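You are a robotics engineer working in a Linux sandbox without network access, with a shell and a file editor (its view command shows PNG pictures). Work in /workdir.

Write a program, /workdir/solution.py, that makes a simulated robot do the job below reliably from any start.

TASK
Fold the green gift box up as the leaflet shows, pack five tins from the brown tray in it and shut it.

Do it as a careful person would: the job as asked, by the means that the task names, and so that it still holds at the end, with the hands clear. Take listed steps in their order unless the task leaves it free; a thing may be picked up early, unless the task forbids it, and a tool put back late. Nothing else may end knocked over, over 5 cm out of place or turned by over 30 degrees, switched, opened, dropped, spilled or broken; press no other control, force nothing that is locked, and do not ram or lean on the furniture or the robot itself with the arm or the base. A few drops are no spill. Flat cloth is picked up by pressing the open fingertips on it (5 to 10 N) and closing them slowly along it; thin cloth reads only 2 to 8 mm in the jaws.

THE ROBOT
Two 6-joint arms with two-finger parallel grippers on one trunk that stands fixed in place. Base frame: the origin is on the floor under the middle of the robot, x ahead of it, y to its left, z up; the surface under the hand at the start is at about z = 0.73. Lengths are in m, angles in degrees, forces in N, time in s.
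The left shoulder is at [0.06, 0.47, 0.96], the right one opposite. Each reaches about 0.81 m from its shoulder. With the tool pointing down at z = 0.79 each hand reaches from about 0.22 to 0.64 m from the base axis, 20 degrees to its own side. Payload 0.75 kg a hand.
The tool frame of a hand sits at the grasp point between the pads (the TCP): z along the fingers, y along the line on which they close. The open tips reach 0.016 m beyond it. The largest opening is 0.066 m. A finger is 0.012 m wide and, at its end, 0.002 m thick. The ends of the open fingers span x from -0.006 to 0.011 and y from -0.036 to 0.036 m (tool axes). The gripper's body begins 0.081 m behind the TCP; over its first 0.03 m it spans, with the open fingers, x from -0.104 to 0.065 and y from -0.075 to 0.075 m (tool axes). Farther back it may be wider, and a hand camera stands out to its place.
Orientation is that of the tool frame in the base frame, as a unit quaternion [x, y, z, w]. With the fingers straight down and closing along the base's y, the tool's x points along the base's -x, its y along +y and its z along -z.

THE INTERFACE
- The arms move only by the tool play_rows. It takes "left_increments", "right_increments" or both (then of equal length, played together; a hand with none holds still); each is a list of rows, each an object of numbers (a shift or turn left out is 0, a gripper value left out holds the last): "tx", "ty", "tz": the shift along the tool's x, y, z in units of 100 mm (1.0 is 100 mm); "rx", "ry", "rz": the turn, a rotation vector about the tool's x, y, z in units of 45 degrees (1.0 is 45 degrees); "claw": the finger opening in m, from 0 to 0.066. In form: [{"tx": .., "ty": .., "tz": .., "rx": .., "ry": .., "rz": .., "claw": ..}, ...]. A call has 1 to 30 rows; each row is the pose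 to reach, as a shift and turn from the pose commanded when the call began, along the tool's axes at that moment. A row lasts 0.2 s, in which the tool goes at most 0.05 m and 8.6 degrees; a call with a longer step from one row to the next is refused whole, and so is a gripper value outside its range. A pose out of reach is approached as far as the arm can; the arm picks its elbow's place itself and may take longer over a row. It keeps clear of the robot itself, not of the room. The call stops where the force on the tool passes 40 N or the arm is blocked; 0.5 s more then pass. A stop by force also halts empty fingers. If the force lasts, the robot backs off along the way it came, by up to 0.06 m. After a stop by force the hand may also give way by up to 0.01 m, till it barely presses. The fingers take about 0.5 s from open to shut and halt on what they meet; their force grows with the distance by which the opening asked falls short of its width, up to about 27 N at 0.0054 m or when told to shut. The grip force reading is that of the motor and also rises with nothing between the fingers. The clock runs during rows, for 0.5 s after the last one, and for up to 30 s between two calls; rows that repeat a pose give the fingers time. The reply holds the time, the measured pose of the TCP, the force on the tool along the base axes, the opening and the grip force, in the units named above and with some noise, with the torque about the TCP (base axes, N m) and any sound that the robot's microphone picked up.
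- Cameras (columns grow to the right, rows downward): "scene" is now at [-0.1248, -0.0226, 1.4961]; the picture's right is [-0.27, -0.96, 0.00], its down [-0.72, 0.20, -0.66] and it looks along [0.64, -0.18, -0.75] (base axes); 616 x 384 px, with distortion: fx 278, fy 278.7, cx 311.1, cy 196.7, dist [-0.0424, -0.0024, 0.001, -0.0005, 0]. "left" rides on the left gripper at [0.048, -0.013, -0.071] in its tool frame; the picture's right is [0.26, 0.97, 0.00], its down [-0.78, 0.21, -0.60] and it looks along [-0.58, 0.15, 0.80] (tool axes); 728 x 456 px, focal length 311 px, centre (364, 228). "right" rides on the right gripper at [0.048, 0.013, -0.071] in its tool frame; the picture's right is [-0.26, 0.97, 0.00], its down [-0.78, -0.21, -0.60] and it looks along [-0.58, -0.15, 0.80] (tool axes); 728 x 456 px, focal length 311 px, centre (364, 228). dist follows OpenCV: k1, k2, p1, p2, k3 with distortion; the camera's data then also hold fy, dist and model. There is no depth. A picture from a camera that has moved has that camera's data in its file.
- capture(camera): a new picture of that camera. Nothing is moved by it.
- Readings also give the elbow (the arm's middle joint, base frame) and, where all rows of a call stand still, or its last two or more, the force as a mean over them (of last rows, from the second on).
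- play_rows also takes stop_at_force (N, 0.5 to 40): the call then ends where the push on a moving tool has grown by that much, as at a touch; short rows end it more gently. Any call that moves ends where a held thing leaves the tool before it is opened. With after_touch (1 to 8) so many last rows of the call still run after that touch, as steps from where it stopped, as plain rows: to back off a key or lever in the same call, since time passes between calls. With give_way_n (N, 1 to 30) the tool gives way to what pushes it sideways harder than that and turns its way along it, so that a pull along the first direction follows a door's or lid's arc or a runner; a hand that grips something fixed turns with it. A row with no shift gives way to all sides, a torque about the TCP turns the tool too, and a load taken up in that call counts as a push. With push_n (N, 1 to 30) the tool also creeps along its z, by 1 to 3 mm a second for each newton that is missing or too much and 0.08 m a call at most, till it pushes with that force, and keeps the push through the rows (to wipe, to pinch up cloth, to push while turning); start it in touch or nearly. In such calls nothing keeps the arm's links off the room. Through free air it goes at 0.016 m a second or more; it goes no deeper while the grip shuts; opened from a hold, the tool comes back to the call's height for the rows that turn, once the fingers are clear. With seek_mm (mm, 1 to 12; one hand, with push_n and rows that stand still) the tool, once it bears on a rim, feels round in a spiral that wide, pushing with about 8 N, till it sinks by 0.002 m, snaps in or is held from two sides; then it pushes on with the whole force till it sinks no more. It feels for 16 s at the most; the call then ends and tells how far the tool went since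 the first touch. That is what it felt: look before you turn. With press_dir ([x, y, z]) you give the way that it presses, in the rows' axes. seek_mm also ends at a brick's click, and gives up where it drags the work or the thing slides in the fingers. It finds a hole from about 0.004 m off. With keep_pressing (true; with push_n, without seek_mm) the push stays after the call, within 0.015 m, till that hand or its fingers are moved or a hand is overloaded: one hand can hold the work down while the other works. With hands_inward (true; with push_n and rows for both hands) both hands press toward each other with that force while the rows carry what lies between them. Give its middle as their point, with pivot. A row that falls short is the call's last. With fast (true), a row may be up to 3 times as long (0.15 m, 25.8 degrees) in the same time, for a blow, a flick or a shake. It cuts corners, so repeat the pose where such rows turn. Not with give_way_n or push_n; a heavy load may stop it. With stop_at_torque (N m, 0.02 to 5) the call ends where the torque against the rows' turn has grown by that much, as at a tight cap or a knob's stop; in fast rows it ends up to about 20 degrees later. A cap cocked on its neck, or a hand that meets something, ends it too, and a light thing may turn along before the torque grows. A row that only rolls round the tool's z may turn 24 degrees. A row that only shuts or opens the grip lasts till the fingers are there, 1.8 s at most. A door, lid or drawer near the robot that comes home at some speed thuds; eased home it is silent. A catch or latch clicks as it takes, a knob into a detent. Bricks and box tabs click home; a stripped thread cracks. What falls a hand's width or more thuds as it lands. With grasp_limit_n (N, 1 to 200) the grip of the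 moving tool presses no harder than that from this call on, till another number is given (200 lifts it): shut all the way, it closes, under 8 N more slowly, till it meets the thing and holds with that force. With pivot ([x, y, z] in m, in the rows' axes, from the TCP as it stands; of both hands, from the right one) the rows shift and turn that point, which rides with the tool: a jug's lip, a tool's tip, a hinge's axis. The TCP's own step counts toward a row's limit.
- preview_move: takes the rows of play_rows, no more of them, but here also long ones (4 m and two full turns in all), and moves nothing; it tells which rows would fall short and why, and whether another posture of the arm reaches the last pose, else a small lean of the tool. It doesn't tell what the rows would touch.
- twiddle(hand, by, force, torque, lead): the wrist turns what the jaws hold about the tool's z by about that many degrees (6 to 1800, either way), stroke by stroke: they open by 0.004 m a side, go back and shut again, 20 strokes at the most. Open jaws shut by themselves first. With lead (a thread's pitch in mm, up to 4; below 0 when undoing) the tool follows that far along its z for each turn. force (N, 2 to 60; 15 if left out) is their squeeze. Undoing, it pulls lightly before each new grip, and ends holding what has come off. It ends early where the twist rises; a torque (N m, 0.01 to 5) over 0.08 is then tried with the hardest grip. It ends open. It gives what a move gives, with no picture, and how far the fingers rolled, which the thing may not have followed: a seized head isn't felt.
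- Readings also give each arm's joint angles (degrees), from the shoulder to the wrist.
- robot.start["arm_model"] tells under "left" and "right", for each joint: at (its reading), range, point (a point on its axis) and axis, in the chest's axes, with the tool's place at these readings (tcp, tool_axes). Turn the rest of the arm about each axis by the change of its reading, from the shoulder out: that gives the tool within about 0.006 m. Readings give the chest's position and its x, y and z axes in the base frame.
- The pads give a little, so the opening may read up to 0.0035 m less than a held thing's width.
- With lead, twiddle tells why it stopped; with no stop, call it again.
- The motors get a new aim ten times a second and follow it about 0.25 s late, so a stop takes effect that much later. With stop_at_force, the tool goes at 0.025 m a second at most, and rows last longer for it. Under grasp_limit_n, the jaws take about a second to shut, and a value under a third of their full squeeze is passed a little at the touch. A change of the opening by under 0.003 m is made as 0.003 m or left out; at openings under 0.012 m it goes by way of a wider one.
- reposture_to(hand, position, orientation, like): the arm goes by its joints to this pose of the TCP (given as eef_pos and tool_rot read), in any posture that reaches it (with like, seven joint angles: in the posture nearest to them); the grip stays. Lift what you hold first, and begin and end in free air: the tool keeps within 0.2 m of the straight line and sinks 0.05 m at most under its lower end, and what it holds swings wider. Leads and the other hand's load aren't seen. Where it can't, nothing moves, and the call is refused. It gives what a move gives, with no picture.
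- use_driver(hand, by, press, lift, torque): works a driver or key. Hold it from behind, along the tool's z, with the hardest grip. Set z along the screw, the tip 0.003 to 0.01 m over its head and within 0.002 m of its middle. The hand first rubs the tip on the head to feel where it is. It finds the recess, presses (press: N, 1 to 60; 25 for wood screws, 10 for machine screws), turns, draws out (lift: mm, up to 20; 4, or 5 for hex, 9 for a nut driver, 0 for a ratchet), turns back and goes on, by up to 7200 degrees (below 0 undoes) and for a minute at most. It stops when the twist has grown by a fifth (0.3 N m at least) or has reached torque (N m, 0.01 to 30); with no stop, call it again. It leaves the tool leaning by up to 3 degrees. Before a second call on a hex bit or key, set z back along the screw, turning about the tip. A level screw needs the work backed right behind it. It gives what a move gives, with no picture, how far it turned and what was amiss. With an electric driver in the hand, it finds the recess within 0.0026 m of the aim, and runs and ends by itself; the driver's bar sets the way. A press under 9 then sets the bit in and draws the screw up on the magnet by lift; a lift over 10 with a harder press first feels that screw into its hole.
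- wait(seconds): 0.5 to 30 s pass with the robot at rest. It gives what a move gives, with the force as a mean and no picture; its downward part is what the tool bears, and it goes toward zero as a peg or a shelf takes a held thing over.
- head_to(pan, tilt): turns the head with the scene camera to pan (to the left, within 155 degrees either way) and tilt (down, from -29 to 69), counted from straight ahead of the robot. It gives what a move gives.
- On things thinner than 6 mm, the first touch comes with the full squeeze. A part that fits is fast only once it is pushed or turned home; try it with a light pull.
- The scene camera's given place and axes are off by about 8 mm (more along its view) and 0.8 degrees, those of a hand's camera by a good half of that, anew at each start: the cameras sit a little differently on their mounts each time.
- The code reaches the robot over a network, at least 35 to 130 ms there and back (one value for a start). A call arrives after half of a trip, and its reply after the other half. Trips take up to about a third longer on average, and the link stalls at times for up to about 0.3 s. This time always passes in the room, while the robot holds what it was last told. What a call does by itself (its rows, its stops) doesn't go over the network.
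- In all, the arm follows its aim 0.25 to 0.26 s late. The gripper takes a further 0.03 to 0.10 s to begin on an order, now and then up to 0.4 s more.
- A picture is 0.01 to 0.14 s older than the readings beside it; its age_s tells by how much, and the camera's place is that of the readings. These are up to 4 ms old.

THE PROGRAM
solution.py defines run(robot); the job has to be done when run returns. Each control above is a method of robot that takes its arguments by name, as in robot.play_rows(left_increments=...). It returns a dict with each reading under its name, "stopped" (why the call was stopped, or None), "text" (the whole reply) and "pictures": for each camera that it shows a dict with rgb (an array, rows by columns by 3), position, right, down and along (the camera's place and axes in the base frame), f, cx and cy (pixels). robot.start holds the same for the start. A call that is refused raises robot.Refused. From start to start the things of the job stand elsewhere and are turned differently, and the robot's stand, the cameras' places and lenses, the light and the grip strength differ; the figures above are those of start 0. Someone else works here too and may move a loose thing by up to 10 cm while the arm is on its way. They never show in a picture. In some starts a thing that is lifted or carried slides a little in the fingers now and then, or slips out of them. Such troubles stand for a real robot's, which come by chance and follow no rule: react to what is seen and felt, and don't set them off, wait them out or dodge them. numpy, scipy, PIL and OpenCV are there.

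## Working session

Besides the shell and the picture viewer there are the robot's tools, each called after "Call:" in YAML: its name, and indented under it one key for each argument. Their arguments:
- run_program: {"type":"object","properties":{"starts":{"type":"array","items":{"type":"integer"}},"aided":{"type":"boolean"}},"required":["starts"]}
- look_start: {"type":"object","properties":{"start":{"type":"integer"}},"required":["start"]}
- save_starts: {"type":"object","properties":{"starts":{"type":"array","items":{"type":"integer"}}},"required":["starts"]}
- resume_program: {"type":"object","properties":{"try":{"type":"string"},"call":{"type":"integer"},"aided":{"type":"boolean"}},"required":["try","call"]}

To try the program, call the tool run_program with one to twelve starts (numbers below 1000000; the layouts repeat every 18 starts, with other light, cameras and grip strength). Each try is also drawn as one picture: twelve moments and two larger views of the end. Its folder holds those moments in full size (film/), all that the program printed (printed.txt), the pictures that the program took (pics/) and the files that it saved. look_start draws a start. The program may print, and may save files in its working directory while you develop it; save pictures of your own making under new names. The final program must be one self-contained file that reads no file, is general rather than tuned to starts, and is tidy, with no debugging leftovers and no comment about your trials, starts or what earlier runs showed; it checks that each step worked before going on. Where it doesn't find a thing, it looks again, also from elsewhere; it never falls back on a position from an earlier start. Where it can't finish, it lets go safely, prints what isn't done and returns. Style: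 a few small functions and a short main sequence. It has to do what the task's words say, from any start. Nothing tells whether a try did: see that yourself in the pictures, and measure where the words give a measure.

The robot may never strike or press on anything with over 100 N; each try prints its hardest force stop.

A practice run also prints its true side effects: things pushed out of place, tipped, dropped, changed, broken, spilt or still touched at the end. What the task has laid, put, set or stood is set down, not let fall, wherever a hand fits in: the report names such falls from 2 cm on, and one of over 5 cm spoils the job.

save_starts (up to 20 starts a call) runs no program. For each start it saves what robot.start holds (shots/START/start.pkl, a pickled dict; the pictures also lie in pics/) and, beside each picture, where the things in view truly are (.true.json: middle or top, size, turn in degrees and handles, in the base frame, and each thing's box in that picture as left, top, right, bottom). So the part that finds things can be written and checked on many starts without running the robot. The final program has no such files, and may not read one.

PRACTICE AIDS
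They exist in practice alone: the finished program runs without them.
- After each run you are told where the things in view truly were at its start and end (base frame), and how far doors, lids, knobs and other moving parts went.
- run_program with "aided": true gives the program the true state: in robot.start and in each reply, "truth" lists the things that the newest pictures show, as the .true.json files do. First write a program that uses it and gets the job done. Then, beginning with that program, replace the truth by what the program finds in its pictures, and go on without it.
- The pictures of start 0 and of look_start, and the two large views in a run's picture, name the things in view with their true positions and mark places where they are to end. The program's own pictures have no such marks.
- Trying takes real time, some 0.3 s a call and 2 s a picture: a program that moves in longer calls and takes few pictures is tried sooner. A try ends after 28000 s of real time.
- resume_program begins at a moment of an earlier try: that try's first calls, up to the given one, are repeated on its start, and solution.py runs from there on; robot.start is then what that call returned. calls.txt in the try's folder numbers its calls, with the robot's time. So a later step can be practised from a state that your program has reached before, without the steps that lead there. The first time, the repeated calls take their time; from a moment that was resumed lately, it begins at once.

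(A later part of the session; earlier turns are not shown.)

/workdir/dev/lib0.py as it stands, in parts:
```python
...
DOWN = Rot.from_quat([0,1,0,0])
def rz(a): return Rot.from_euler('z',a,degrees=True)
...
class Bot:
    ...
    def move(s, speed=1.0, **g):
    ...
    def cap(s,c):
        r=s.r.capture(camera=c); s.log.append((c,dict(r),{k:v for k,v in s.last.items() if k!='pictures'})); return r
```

Call:
run_program:
  starts: [0]
  aided: true

```text
start 0: the program ran to its end; ended at 28 s after 32 calls; force stops 0; side effects: none; picture: runs/002_start0/film.png
truly, at the start (base frame, m): green gift box middle [0.358, 0.21, 0.731], turned -11.0 degrees; tin middle [0.418, -0.11, 0.749], turned 71.0 degrees; green gift box inside top [0.358, 0.212, 0.733], turned -11.0 degrees; tin middle [0.46, -0.168, 0.749], turned 46.0 degrees; tin middle [0.346, -0.117, 0.749], turned 121.0 degrees; tin middle [0.388, -0.175, 0.749], turned 96.0 degrees; tin middle [0.316, -0.182, 0.749], turned 146.0 degrees; brown tray middle [0.385, -0.144, 0.737], turned 96.0 degrees; green gift box front wall middle [0.335, 0.095, 0.731], turned to -0.0 degrees (shut 90.0, open 0.0); green gift box wall top middle [0.329, 0.068, 0.731], turned to -0.0 degrees (shut 90.0, open 0.0); green gift box inner wall middle [0.324, 0.04, 0.731], turned to 0.0 degrees (shut 90.0, open 0.0); green gift box left front ear middle [0.226, 0.117, 0.731], turned to -0.0 degrees (shut 90.0, open 0.0); green gift box right front ear middle [0.444, 0.073, 0.731], turned to -0.0 degrees (shut 90.0, open 0.0); green gift box left side middle [0.249, 0.232, 0.731], turned to 0.0 degrees (shut 90.0, open 0.0); green gift box right side middle [0.468, 0.188, 0.731], turned to 0.0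 degrees (shut 90.0, open 0.0); gift box leaflet middle [0.621, 0.148, 0.863], turned -93.0 degrees
truly, at the end (base frame, m): green gift box middle [0.358, 0.21, 0.731], turned -11.0 degrees; tin middle [0.418, -0.11, 0.749], turned 71.0 degrees; green gift box inside top [0.358, 0.212, 0.733], turned -11.0 degrees; tin middle [0.46, -0.168, 0.749], turned 46.0 degrees; tin middle [0.346, -0.117, 0.749], turned 121.0 degrees; tin middle [0.388, -0.175, 0.749], turned 96.0 degrees; tin middle [0.316, -0.182, 0.749], turned 146.0 degrees; brown tray middle [0.385, -0.144, 0.737], turned 96.0 degrees; green gift box left lid wing middle [0.304, 0.457, 0.731], turned to 0.0 degrees (shut 90.0, open 0.0); green gift box lid flap middle [0.424, 0.539, 0.731], turned to 0.0 degrees (shut 90.0, open 0.0); green gift box lid middle [0.403, 0.434, 0.731], turned to 0.0 degrees (shut 90.0, open 0.0); green gift box left back ear middle [0.272, 0.346, 0.731], turned to 0.0 degrees (shut 90.0, open 0.0); green gift box back wall middle [0.381, 0.324, 0.731], turned to -0.0 degrees (shut 90.0, open 0.0); green gift box right lid wing middle [0.503, 0.417, 0.731], turned to 0.0 degrees (shut 90.0, open 0.0)
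truly, parts that move: green gift box front wall turns from 90 (shut) to 0 (open) degrees: -0 at the start, -0 to -0 on the way, -0 at the end; green gift box wall top turns from 90 (shut) to 0 (open) degrees: -0 at the start, -0 to -0 on the way, -0 at the end; green gift box inner wall turns from 90 (shut) to 0 (open) degrees: 0 at the start, 0 to 0 on the way, 0 at the end; green gift box left front ear turns from 90 (shut) to 0 (open) degrees: -0 at the start, -0 to -0 on the way, -0 at the end; green gift box right front ear turns from 90 (shut) to 0 (open) degrees: -0 at the start, -0 to -0 on the way, -0 at the end; green gift box left side turns from 90 (shut) to 0 (open) degrees: 0 at the start, 0 to 0 on the way, 0 at the end; green gift box right side turns from 90 (shut) to 0 (open) degrees: 0 at the start, 0 to 0 on the way, 0 at the end; green gift box right back ear turns from 90 (shut) to 0 (open) degrees: 0 at the start, 0 to 0 on the way, 0 at the end
5, -4.1] None
taken ['stopped', 'text', 'taken', 'truth', 'pictures']
left cmd [0.3  0.55 1.1 ] err mm [  0.2   0.1 -10.7] rot [-1.3  0.8  0.2] F [1.1, 0.1, -4.0] None
[{'name': 'green gift box', 'centre': [0.358, 0.21, 0.731], 'size': [0.173, 0.183, 0.003], 'yaw': -11.0, 'tilt': 0, 'foot_top_z': [0.73, 0.733]}, {'name': 'tin', 'centre': [0.418, -0.11, 0.749], 'size': [0.042, 0.042, 0.025], 'yaw': 71.0, 'tilt': 0, 'foot_top_z': [0.736, 0.761]}, {'name': 'green gift box inside', 'top': [0.358, 0.212, 0.733], 'size': [0.146, 0.146], 'yaw': -11.0}, {'name': 'tin', 'centre': [0.46, -0.168, 0.749], 'size': [0.042, 0.042, 0.025], 'yaw': 46.0, 'tilt': 0, 'foot_top_z': [0.736, 0.761]}, {'name': 'tin', 'centre': [0.346, -0.117, 0.749], 'size': [0.042, 0.042, 0.025], 'yaw': 121.0, 'tilt': 0, 'foot_top_z': [0.736, 0.761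]}, {'name': 'tin', 'centre': [0.388, -0.175, 0.749], 'size': [0.042, 0.042, 0.025], 'yaw': 96.0, 'tilt': 0, 'foot_top_z': [0.736, 0.761]}, {'name': 'tin', 'centre': [0.316, -0.182, 0.749], 'size': [0.042, 0.042, 0.025], 'yaw': 146.0, 'tilt': 0, 'foot_top_z': [0.736, 0.761]}, {'name': 'brown tray', 'centre': [0.385, -0.144, 0.737], 'size': [0.135, 0.21, 0.014], 'yaw': 96.0, 'tilt': 0, 'foot_top_z': [0.73, 0.744]}, {'name': 'green gift box left lid wing', 'centre': [0.304, 0.457, 0.731], 'handles': [[0.292, 0.471, 0.731]], 'moves': 'turns', 'axis': [0.2, 0.98, 0.0], 'pivot': [0.323, 0.45, 0.731], 'now': 0.0, 'shut_open': [90.0, 0.0]}, {'name': 'green gift box lid flap', 'centre': [0.424, 0.539, 0.731], 'handles': [[0.427, 0.552, 0.731]], 'moves': 'turns', 'axis': [0.98, -0.2, 0.0], 'pivot': [0.42, 0.518, 0.731], 'now': 0.0, 'shut_open': [90.0, 0.0]}, {'name': 'green gift box lid', 'centre': [0.403, 0.434, 0.731], 'moves': 'turns', 'axis': [0.98, -0.2, 0.0], 'pivot': [0.386, 0.349, 0.731], 'now': 0.0, 'shut_open': [90.0, 0.0]}, {'name': 'green gift box left back ear', 'centre': [0.272, 0.346, 0.731], 'handles': [[0.286, 0.365, 0.731]], 'moves': 'turns', 'axis': [0.98, -0.2, 0.0], 'pivot': [0.265, 0.319, 0.731], 'now': 0.0, 'shut_open': [90.0, 0.0]}, {'name': 'green gift box back wall', 'centre': [0.381, 0.324, 0.731], 'moves': 'turns', 'axis': [0.98, -0.2, 0.0], 'pivot': [0.376, 0.3, 0.731], 'now': -0.0, 'shut_open': [90.0, 0.0]}, {'name': 'green gift box right lid wing', 'centre': [0.503, 0.417, 0.731], 'handles': [[0.52, 0.425, 0.731]], 'moves': 'turns', 'axis': [-0.2, -0.98, 0.0], 'pivot': [0.484, 0.418, 0.731], 'now': 0.0, 'shut_open': [90.0, 0.0]}]
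```

```bash
cd /workdir; ls runs/* runs/002_start0/pics; cut -c1-400 runs/002_start0/printed.txt; head -c 1500 runs/002_start0/calls.txt
```

```text
runs/002_start0:
calls.txt
film
film.png
log.pkl
pics
printed.txt
solution.py

runs/002_start0/pics:
000_left.json
000_left.png
000_right.json
000_right.png
000_scene.json
000_scene.png
003_left.json
003_left.png
005_left.json
005_left.png
008_left.json
008_left.png
010_left.json
010_left.png
012_left.json
012_left.png
014_left.json
014_left.png
017_left.json
017_left.png
019_left.json
019_left.png
021_left.json
021_left.png
024_left.json
024_left.png
026_left.json
026_left.png
028_left.json
028_left.png
030_left.json
030_left.png
033_left.json
033_left.png
036_scene.json
036_scene.png
[{'name': 'green gift box', 'centre': [0.358, 0.21, 0.731], 'size': [0.173, 0.183, 0.003], 'yaw': -11.0, 'tilt': 0, 'foot_top_z': [0.73, 0.733]}, {'name': 'tin', 'centre': [0.418, -0.11, 0.749], 'size': [0.042, 0.042, 0.025], 'yaw': 71.0, 'tilt': 0, 'foot_top_z': [0.736, 0.761]}, {'name': 'green gift box inside', 'top': [0.358, 0.212, 0.733], 'size': [0.146, 0.146], 'yaw': -11.0}, {'name': 'tin', 
right cmd [ 0.3  -0.3   1.05] err mm [ 2.6  1.5 -1.1] rot [ 0.2  0.1 -0.1] F [6.7, 4.9, 2.6] None
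time: 1.4
left_eef_pos: [0.3324, 0.1197, 1.05]
left_tool_rot: [0.002, 1.0, 0.007, -0.004]
left_contact_force: [1.0, 0.5, -0.8]
left_torque: [-0.09, 0.0, -0.05]
left_width: 0.0659
left_finger_force: 0.1
left_joint angles: [52.2, 17.7, 0.0, 68.1, -0.1, 95.1, 51.9]
left_elbow: [0.1512, 0.353, 1.228]
right_eef_pos: [0.3026, -0.2985, 1.0489]
right_tool_rot: [0.001, 1.0, 0.002, -0.001]
right_contact_force: [6.7, 4.9, 2.6]
right_torque: [0.06, -0.26, -0.02]
right_width: 0.0659
right_finger_force: 0.0
right_joint angles: [35.1, -11.7, 0.0, 105.0, 0.3, 86.7, 35.1]
right_elbow: [0.058, -0.4709, 1.2662]
right joints allow a turn about the tool's z of: [140.0, -210.0]
chest position: [0.0001, -0.0001, 0.9602]
chest axes: [[1.0, 0.0, 0.0], [0.0, 1.0, 0.0], [0.0, 0.0, 1.0]]
head pan, tilt: [-15.4, 48.6]
['stopped', 'text', 'time', 'left_eef_pos', 'left_tool_rot', 'left_contact_force', 'left_torque', 'left_width', 'left_finger_force', 'left_joint angles', 'left_elbow', 'right_eef_pos', 'right_tool_rot', 'right_contact_force', 'right_torque', 'right_width', 'right_finger_force', 'right_joint angles', 'right_elbow', "right joints allow a turn about the tool's z of", 'chest position', 'chest axes', '
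[]
left cmd [0.45 0.15 1.  ] err mm [-0.7 -0.1 -2.2] rot [-0.1  0.5  0.3] F [3.2, -5.1, 0.8] None
left cmd [0.52 0.27 0.99] err mm [-0.4 -0.3 -6.3] rot [0.2 0.6 0.3] F [8.8, -5.9, -1.5] None
left cmd [0.52 0.16 0.99] err mm [-2.7 -0.3  1.2] rot [-0.2  0.1 -0.3] F [-6.4, 7.0, -1.2] None
left cmd [0.52 0.05 0.99] err mm [-2.2  1.   0. ] rot [-0.1 -0.  -0. ] F [-8.6, 9.8, -1.9] None
left cmd [0.47 0.05 0.9 ] err mm [-0.1 -1.1  3.2] rot [-0.4 -0.   0.3] F [1.2, -2.1, 2.3] None
left cmd [0.47 0.16 0.9 ] err mm [ 0.4 -1.9 -8.3] rot [0.3 0.6 0.5] F [5.9, -7.5, -3.8] None
left cmd [0.47 0.27 0.9 ] err mm [ 0.2 -0.6 -5. ] rot [-0.1  0.5  0.5] F [6.8, -4.5, -3.4] None
left cmd [0.4  0.28 1.05] err mm [-2.3  1.2  0.2] rot [-0.3 -0.1  0.1] F [-7.0, 3.4, -3.5] None
left cmd [0.42 0.42 0.9 ] err mm [-1.1 -2.4  5.8] rot [-0.7 -0.2  0.2] F [0.1, -0.5, 3.5] None
left cmd [0.4  0.28 0.9 ] err mm [-4.  -0.9  2.5] rot [-0.6  0.2 -0.1] F [-6.7, 3.4, -1.2] None
left cmd [0.38 0.12 0.9 ] err mm [-1.8 -1.7  2.9] rot [-0.2  0.1 -0.2] F [-6.7, 6.9, -1.3] None
left cmd [0.38 0.1  0.8 ] err mm [ 2.8 -1.9  7.5] rot [-0.3 -0.1  0.1] F [-1.3, 2.6, 3.0] None
left cmd [0.48 0.1  0.8 ] err mm [ 1.2 -0.3  2.5] rot [0.  0.1 0.5] F [-10.1, 9.5, 0.9] None
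left cmd [0.5 0.3 0.8] err mm [-1.7 -0.3 -8.3] rot [0.  1.3 0.5] F [11.8, -4.5, -4.1] None
taken ['stopped', 'text', 'taken', 'truth', 'pictures']
left cmd [0.3  0.55 1.1 ] err mm [  0.2   0.1 -10.7] rot [-1.3  0.8  0.2] F [1.1, 0.1, -4.0] None
[{'name': 'green gift box', 'centre': [0.358, 0.21, 0.731], 'size': [0.173, 0.183, 0.003], 'yaw': -11.0, 'tilt': 0, 'foot_top_z': [0.73, 0.733]}, {'name': 'tin', 'centre': [0.418, -0.11, 0.749], 'size': [0.042, 0.042, 0.025], 'yaw': 71.0, 'tilt': 0, 'foot_top_z': [0.736, 0.761]}, {'name': 'green gift box inside', 'top': [0.358, 0.212, 0.733], 'size': [0.146, 0.146], 'yaw': -11.0}, {'name': 'tin', 
1 1.4 s play_rows
2 3.2 s play_rows
3 3.4 s capture
4 4.8 s play_rows
5 5.0 s capture
6 6.3 s play_rows
7 6.4 s capture
8 7.8 s play_rows
9 7.9 s capture
10 9.2 s play_rows
11 9.3 s capture
12 10.6 s play_rows
13 10.7 s capture
14 11.9 s play_rows
15 12.1 s capture
16 14.1 s play_rows
17 14.2 s capture
18 15.8 s play_rows
19 16.0 s capture
20 17.4 s play_rows
21 17.6 s capture
22 19.0 s play_rows
23 19.1 s capture
24 20.4 s play_rows
25 20.5 s capture
26 21.8 s play_rows
27 22.1 s capture
28 23.8 s play_rows
29 23.9 s capture
30 26.6 s play_rows
31 28.1 s head_to
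32 28.3 s capture
```

View /workdir/runs/002_start0/film.png

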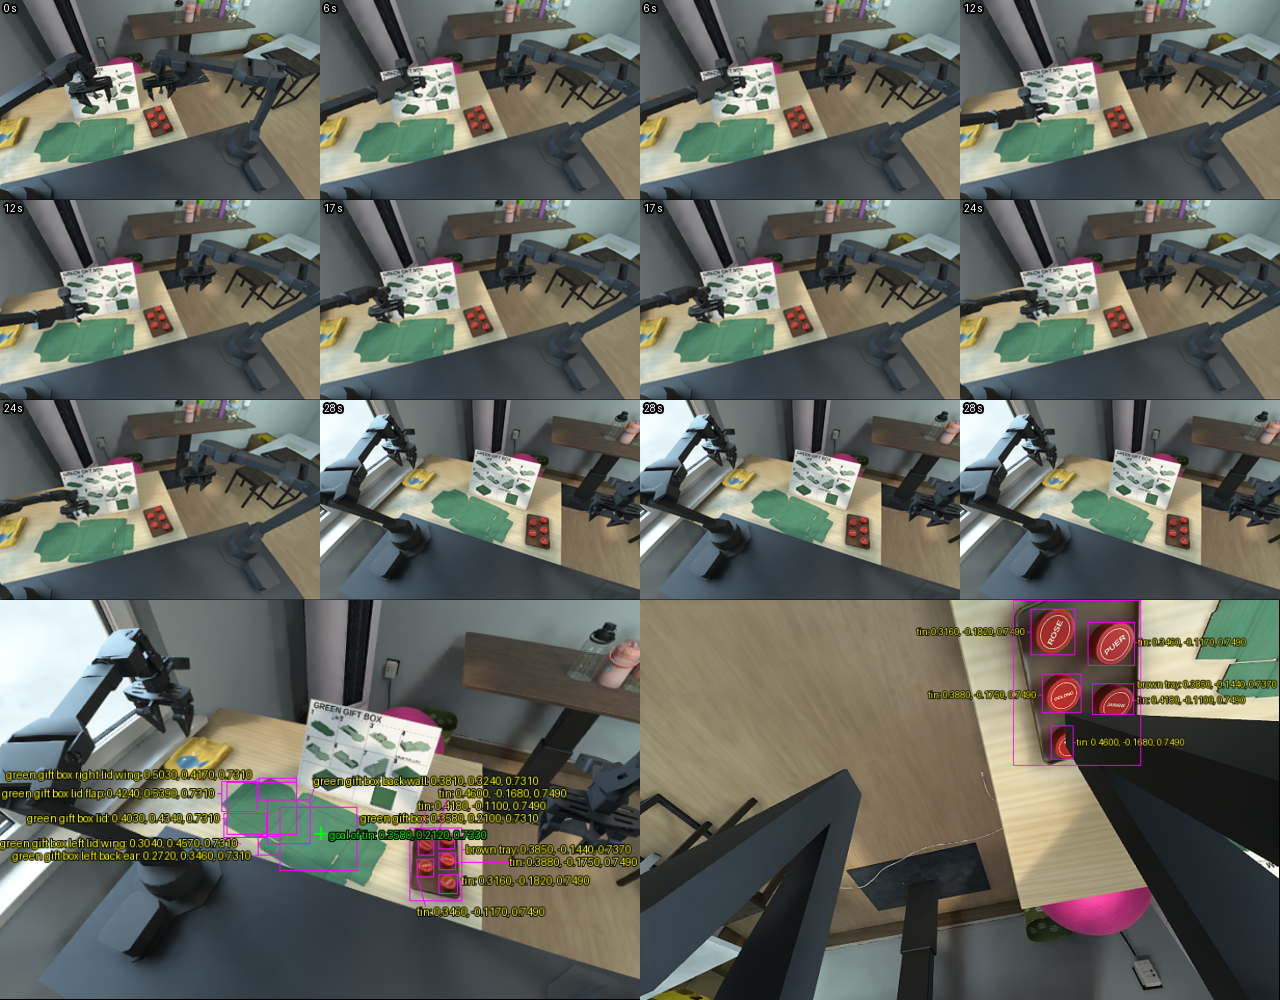

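```bash
cd /workdir && cat > tmp/mm.py <<'E'
import sys, numpy as np
from PIL import Image, ImageDraw
# usage: mm.py out cols scale rot files...
out,cols,sc,rot=sys.argv[1],int(sys.argv[2]),float(sys.argv[3]),int(sys.argv[4])
ims=[]
for f in sys.argv[5:]:
    im=Image.open(f).convert('RGB')
    if rot and 'scene' not in f: im=im.rotate(180)
    im=im.resize((int(728*sc),int(456*sc)),Image.LANCZOS)
    ImageDraw.Draw(im).text((3,3),f.split('/')[-1],fill=(255,255,0))
    ims.append(im)
w,h=ims[0].size
M=Image.new('RGB',(w*cols,h*((len(ims)+cols-1)//cols)))
for i,im in enumerate(ims): M.paste(im,(w*(i%cols),h*(i//cols)))
M.save(out)
E
P=runs/002_start0/pics; python3 tmp/mm.py tmp/a.jpg 2 1 1 $P/003_left.png $P/005_left.png $P/008_left.png $P/010_left.png $P/012_left.png $P/017_left.png;  python3 tmp/mm.py tmp/b.jpg 2 1 1 $P/019_left.png $P/021_left.png $P/024_left.png $P/026_left.png $P/028_left.png $P/030_left.png
```

```text
(no output)
```

View /workdir/tmp/a.jpg

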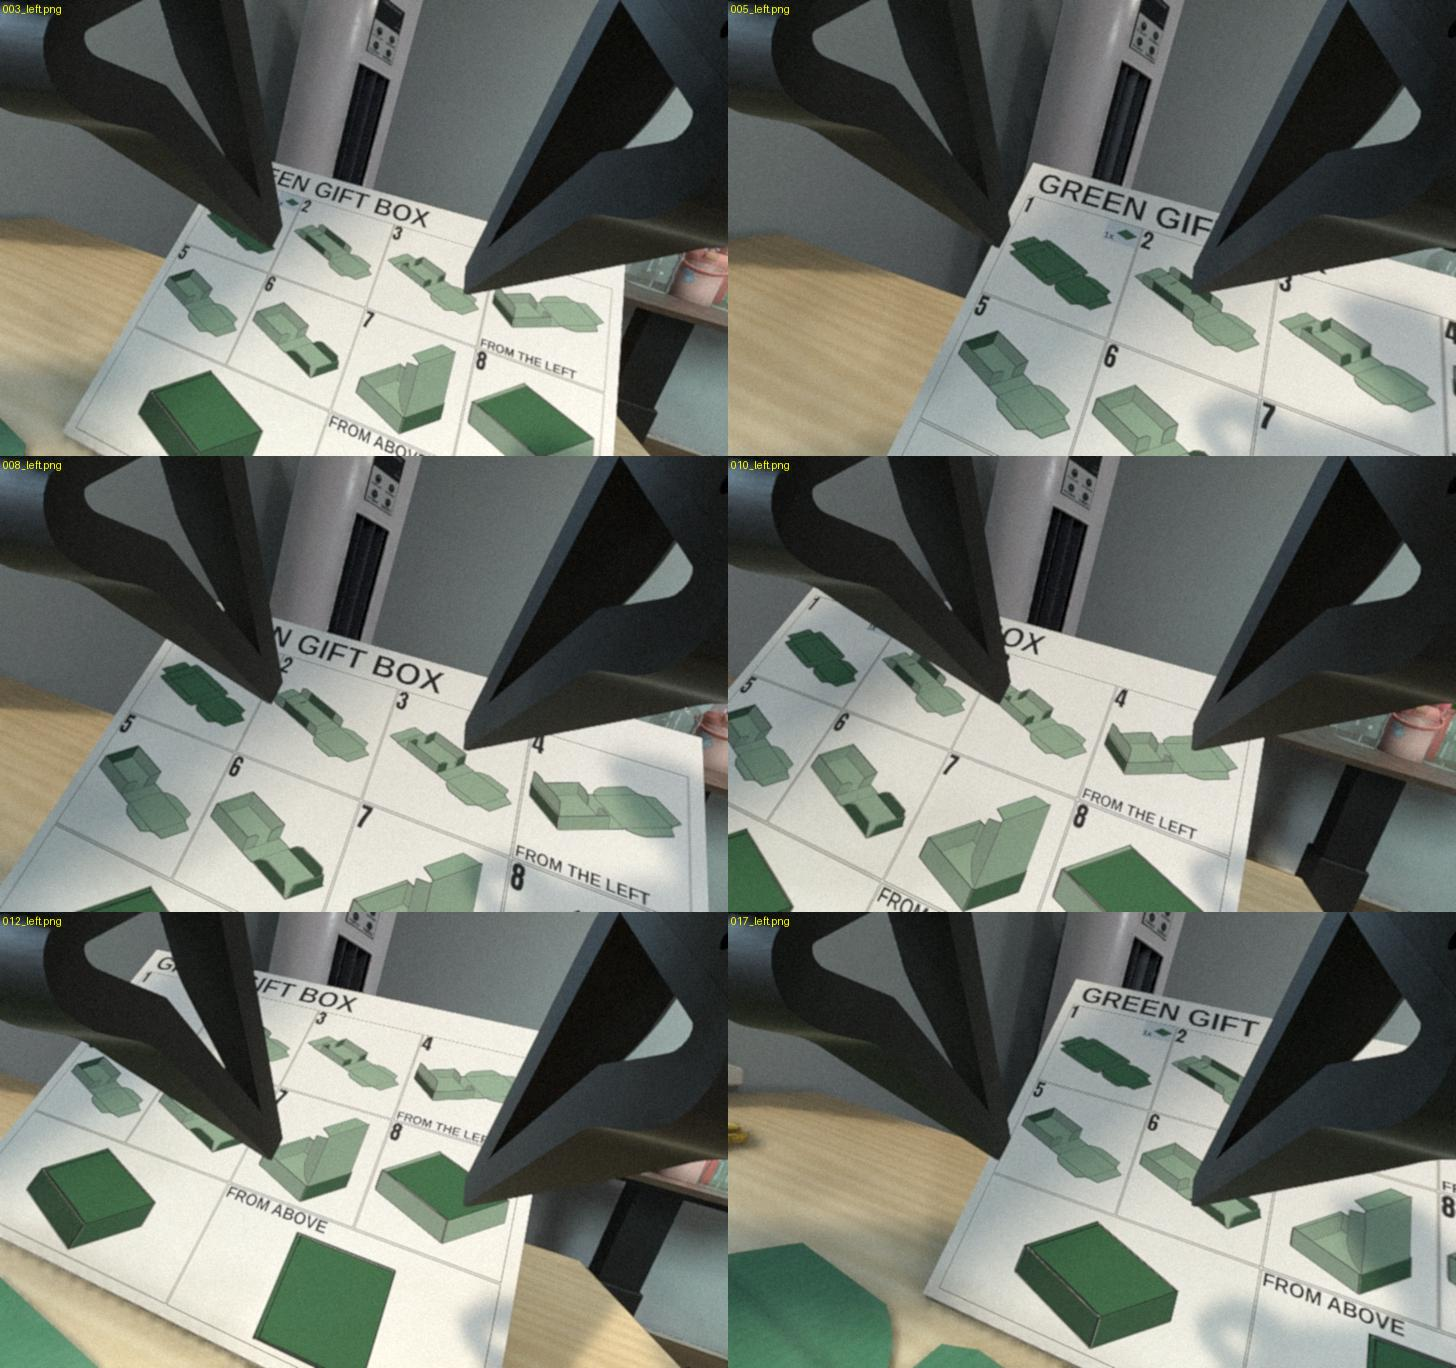

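View /workdir/tmp/b.jpg

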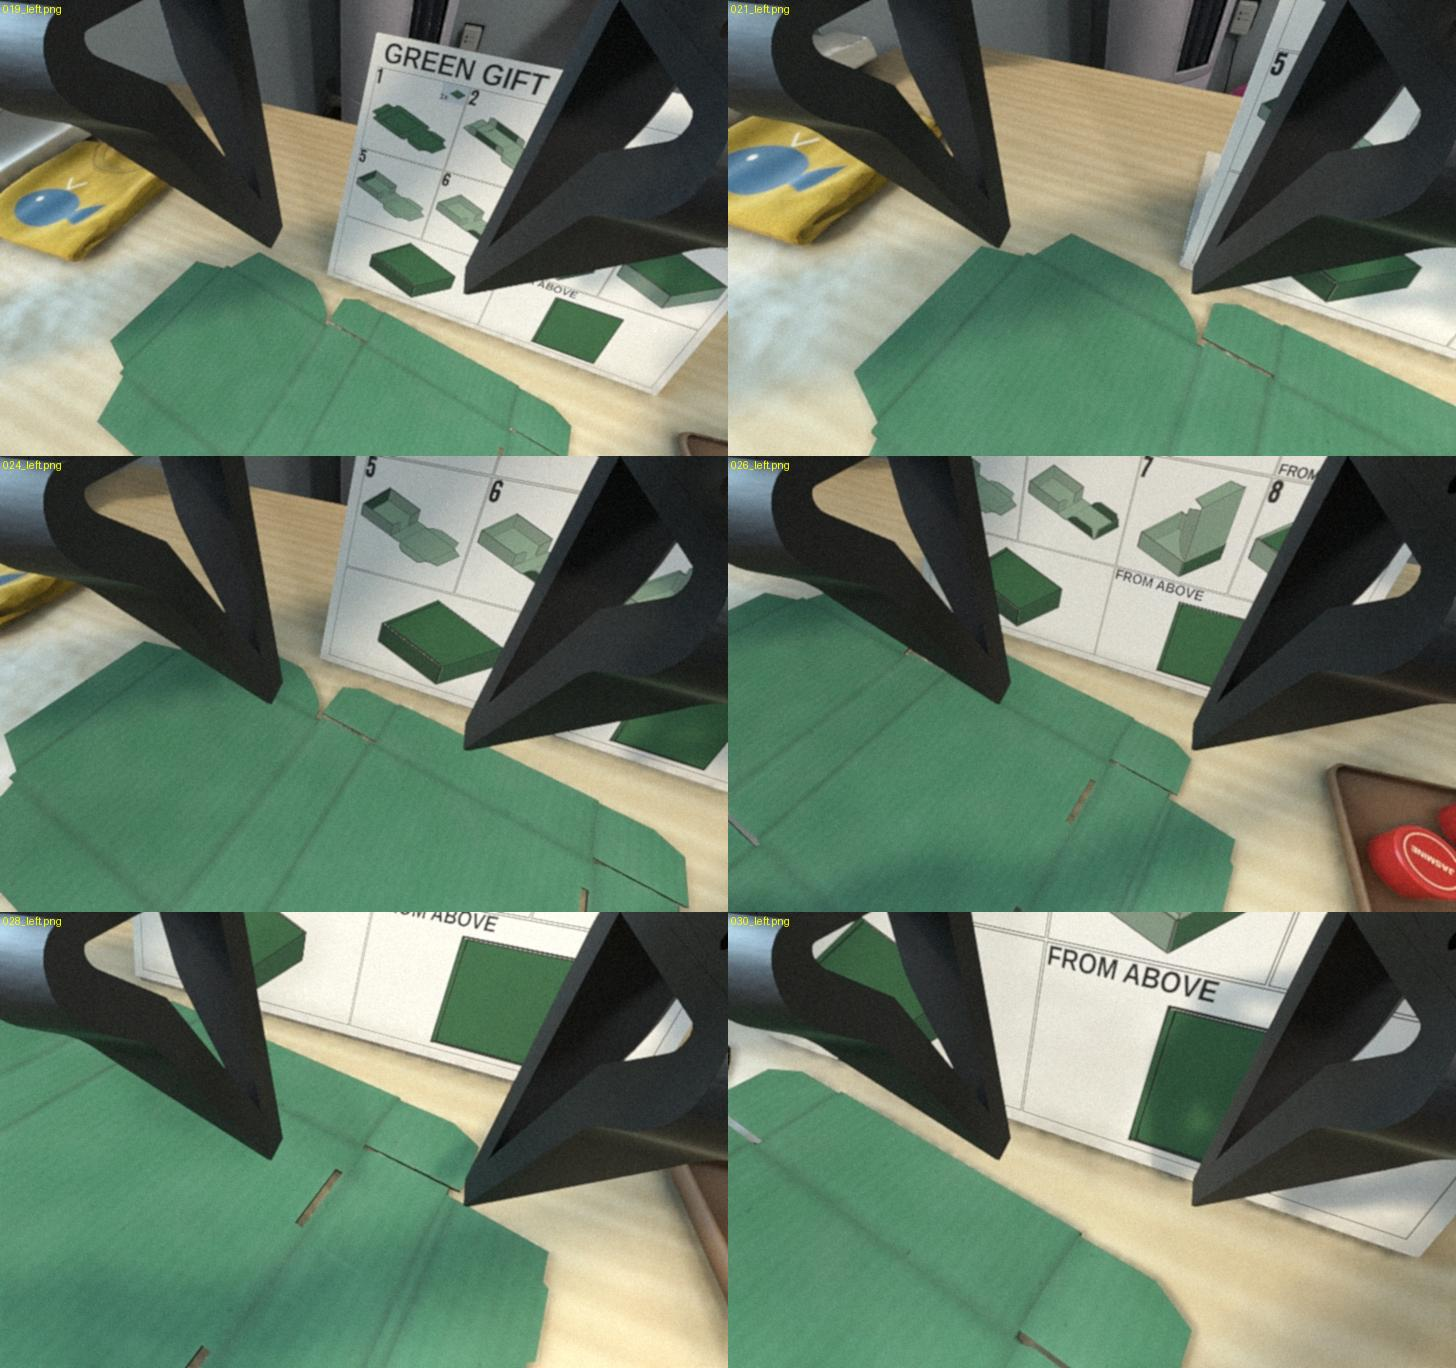

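```bash
cd /workdir && cat > tmp/geo.py <<'E'
import pickle, json, numpy as np
from collections import defaultdict
A=defaultdict(list)
for s in range(18):
    T={}
    for c in ('scene','left','right'):
        for t in json.load(open(f'shots/{s}/pics/000_{c}.true.json'))['things']: T[t['name']]=t
    c=np.array(T['green gift box']['centre'][:2])
    # yaw from centre-line points
    P=[np.array(T[n][k][:2])-c for n in T if n.replace('green gift box ','') in('front wall','wall top','inner wall','lid','lid flap','back wall') for k in ('centre','pivot')]
    w,V=np.linalg.eigh(np.array(P).T@np.array(P)); v=V[:,1]*np.sign(V[1,1]); u=np.array([v[1],-v[0]])
    print(s,round(np.degrees(np.arctan2(u[1],u[0])),2),T['green gift box']['yaw'],end=' | ')
    for n,t in T.items():
        if 'pivot' in t:
            for k in ('centre','pivot','handles'):
                if k in t:
                    p=np.array(t[k]).ravel()[:2]-c
                    A[n,k].append([p@u,p@v])
print()
for k in sorted(A): print(k,len(A[k]),(np.mean(A[k],0)*1000).round(1),(np.std(A[k],0)*1000).round(1))
E
python3 tmp/geo.py; python3 -c "
import cv2,scipy,numpy;print(cv2.__version__,scipy.__version__,numpy.__version__)
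import importlib.util as u
for m in ('matplotlib','numba','skimage','sklearn'): print(m,bool(u.find_spec(m)))"; which gcc g++
```

```text
0 -11.35 -11.0 | 1 -16.87 -17.0 | 2 18.0 18.0 | 3 -3.41 -3.0 | 4 21.35 21.0 | 5 26.46 27.0 | 6 32.12 32.0 | 7 -14.75 -15.0 | 8 12.41 12.0 | 9 3.93 4.0 | 10 4.45 5.0 | 11 -0.36 0.0 | 12 -5.15 -5.0 | 13 -18.87 -19.0 | 14 22.08 22.0 | 15 -4.21 -4.0 | 16 2.37 2.0 | 17 21.95 22.0 | 
('green gift box back wall', 'centre') 14 [-1.000e-01  1.167e+02] [0.4 0.4]
('green gift box back wall', 'pivot') 14 [-0.1 91.6] [0.6 0.3]
('green gift box front wall', 'centre') 18 [-1.000e-01 -1.168e+02] [0.3 0.4]
('green gift box front wall', 'pivot') 18 [  0.1 -91.5] [0.3 0.4]
('green gift box inner wall', 'centre') 17 [-1.000e-01 -1.732e+02] [0.2 0.4]
('green gift box inner wall', 'handles') 17 [ 1.000e-01 -1.898e+02] [0.2 0.3]
('green gift box inner wall', 'pivot') 17 [   0.  -148.5] [0.2 0.4]
('green gift box left back ear', 'centre') 7 [-111.3  116.4] [0.3 0.3]
('green gift box left back ear', 'handles') 7 [-101.4  137.6] [0.4 0.3]
('green gift box left back ear', 'pivot') 7 [-112.2   88.3] [0.5 0.2]
('green gift box left front ear', 'centre') 18 [-111.5 -117.6] [0.3 0.3]
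('green gift box left front ear', 'handles') 18 [-101.5 -140.2] [0.3 0.4]
('green gift box left front ear', 'pivot') 18 [-112.4  -88.2] [0.3 0.3]
('green gift box left side', 'centre') 18 [-1.117e+02 -1.000e-01] [0.5 0.3]
('green gift box left side', 'pivot') 18 [-86.6  -0.2] [0.4 0.4]
('green gift box right back ear', 'centre') 1 [112.  116.3] [0. 0.]
('green gift box right back ear', 'handles') 1 [107.8 137.8] [0. 0.]
('green gift box right back ear', 'pivot') 1 [113.3  88.3] [0. 0.]
('green gift box right front ear', 'centre') 16 [ 111.3 -117.5] [0.3 0.5]
('green gift box right front ear', 'handles') 16 [ 107.4 -140.2] [0.3 0.5]
('green gift box right front ear', 'pivot') 16 [112.3 -88.2] [0.3 0.4]
('green gift box right side', 'centre') 15 [111.7  -0. ] [0.4 0.4]
('green gift box right side', 'pivot') 15 [86.4 -0. ] [0.4 0.3]
('green gift box wall top', 'centre') 18 [-1.000e-01 -1.452e+02] [0.2 0.3]
('green gift box wall top', 'pivot') 18 [   0.  -141.5] [0.3 0.3]
4.12.0 1.16.1 2.3.5
matplotlib False
numba False
skimage False
sklearn Falsewhich: no gcc in (/usr/local/sbin:/usr/local/bin:/usr/sbin:/usr/bin:/sbin:/bin)
which: no g++ in (/usr/local/sbin:/usr/local/bin:/usr/sbin:/usr/bin:/sbin:/bin)
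```

```bash
cd /workdir && cat > dev/util.py <<'E'
import pickle, json, numpy as np, cv2
def true_pose(s):
    T={}
    for c in ('scene','left','right'):
        for t in json.load(open(f'/workdir/shots/{s}/pics/000_{c}.true.json'))['things']: T[t['name']]=t
    c=np.array(T['green gift box']['centre'][:2])
    P=[np.array(T[n][k][:2])-c for n in T if n.replace('green gift box ','') in('front wall','wall top','inner wall','lid','lid flap','back wall') for k in ('centre','pivot')]
    w,V=np.linalg.eigh(np.array(P).T@np.array(P)); v=V[:,1]*np.sign(V[1,1]); u=np.array([v[1],-v[0]])
    return c,np.arctan2(u[1],u[0])
def proj(pic,P):
    d=np.asarray(P)-pic['position']
    z=d@pic['along']; x=d@pic['right']/z; y=d@pic['down']/z
    if 'dist' in pic:
        k1,k2,p1,p2,k3=pic['dist']; r=x*x+y*y; g=1+k1*r+k2*r*r+k3*r**3
        x,y=x*g+2*p1*x*y+p2*(r+2*x*x), y*g+p1*(r+2*y*y)+2*p2*x*y
    o=np.stack([pic['f']*x+pic['cx'],pic.get('fy',pic['f'])*y+pic['cy']],-1)
    o[z<0.01]=-1e4
    return o
def rect(pic,c,a,res=0.0005,z=0.733):
    V,U=np.meshgrid(np.arange(0.40,-0.24,-res),np.arange(0.18,-0.18,-res))
    P=np.stack([c[0]+U*np.cos(a)-V*np.sin(a),c[1]+U*np.sin(a)+V*np.cos(a),U*0+z],-1)
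    q=proj(pic,P).astype(np.float32)
    return cv2.remap(pic['rgb'],q[...,0],q[...,1],cv2.INTER_CUBIC)
E
cat > tmp/r.py <<'E'
import sys; sys.path.insert(0,'dev')
from util import *
ims={}
for s in range(18):
    d=pickle.load(open(f'shots/{s}/start.pkl','rb'))
    ims[s]=rect(d['pictures']['scene'],*true_pose(s))
def gr(im):
    f=im.astype(np.float32)+4; g=(f[...,1]-f[...,0])/(f[...,1]+f[...,0]); return np.clip(g/0.2,0,1)
ref=gr(ims[12]); acc=[];Hs=[]
for s in (1,3,7,11,12,13,15,16,17):
    H=np.eye(3,dtype=np.float32)
    for b in (15,3):
        _,H=cv2.findTransformECC(cv2.GaussianBlur(ref,(0,0),b),cv2.GaussianBlur(gr(ims[s]),(0,0),b),H,cv2.MOTION_HOMOGRAPHY,(3,50,1e-6),None,1)
    Hs.append((s,H))
Hm=np.mean([H for s,H in Hs],0)
for s,H in Hs:
    acc.append(cv2.warpPerspective(ims[s],H@np.linalg.inv(Hm),ref.shape[::-1],flags=cv2.INTER_LINEAR|cv2.WARP_INVERSE_MAP).astype(float))
m=np.mean(acc,0); m=np.clip(m+1.0*(m-cv2.GaussianBlur(m,(0,0),5)),0,255).astype(np.uint8)
cv2.imwrite('tmp/a.png',m[...,::-1])
E
python3 tmp/r.py
```

```text
(no output)
```

View /workdir/tmp/a.png

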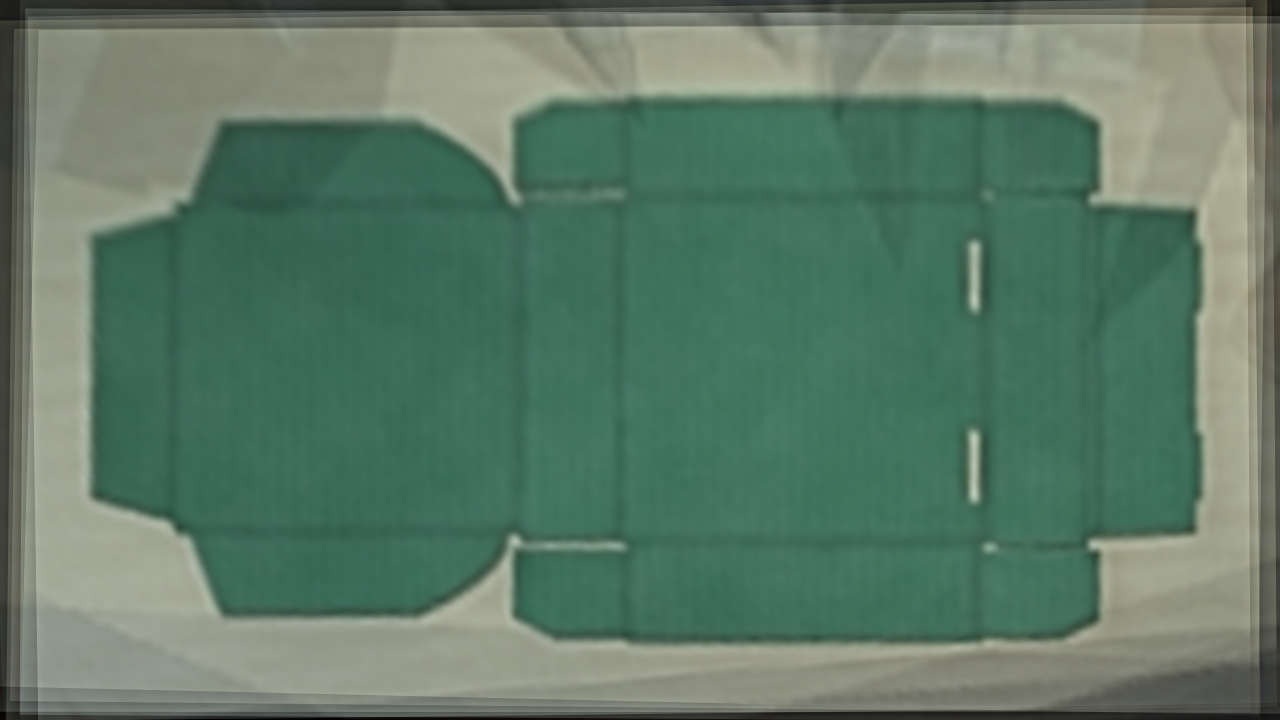

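```bash
cd /workdir && cat > dev/e2.py <<'E'
def run(robot):
    b=Bot(robot)
    T={t['name']:t for t in robot.start['truth']}
    c=np.array(T['green gift box']['centre'])
    rng=np.random.default_rng(1)
    park={'left':([0.3,0.5,1.05],DOWN),'right':([0.3,-0.45,1.05],DOWN)}
    b.move(**park)
    robot.head_to(pan=15,tilt=55); b.cap('scene')
    for h,sg in (('left',1),('right',-1)):
        sh=np.array([0.06,0.47*sg,0.96])
        k=0
        while k<18:
            yaw=rng.uniform(-130,60)*sg if h=='left' else rng.uniform(-30,150)
            tv=rng.normal(0,22,2)
            R=Rot.from_rotvec([tv[0],tv[1],0],degrees=True)*rz(yaw)*DOWN
            if np.hypot(*tv)>50: continue
            ray=R.apply([-0.22,0.06*sg,0.97])
            tgt=c+[0,rng.uniform(-0.03,0.1),0]
            cam=tgt-ray*rng.uniform(0.22,0.38)
            p=cam-R.apply([0.048,-0.013*sg,-0.071])
            w=p-R.apply([0,0,0.2])
            if p[2]<0.84 or p[0]>0.44 or p[0]<0.26 or w[0]<0.22 or w[0]>0.5 or not 0.25<np.linalg.norm(w-sh)<0.58 or ray[2]>-0.7: continue
            if (b.R[h].inv()*R).magnitude()>2.2: continue
            b.move(**{h:(p,R,0.066 if k<15 else (0.04,0.02,0.0)[k-15])}); b.last=robot.wait(seconds=0.5); b.cap(h); k+=1
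        b.move(**{h:(b.p[h]+[0,0,0.05],rz(-40*sg)*DOWN)})
        b.move(**{h:park[h]+(0.066,)})
    pickle.dump(b.log,open('log.pkl','wb'))
E
cat dev/lib0.py dev/e2.py > solution.py
```

```text
(no output)
```

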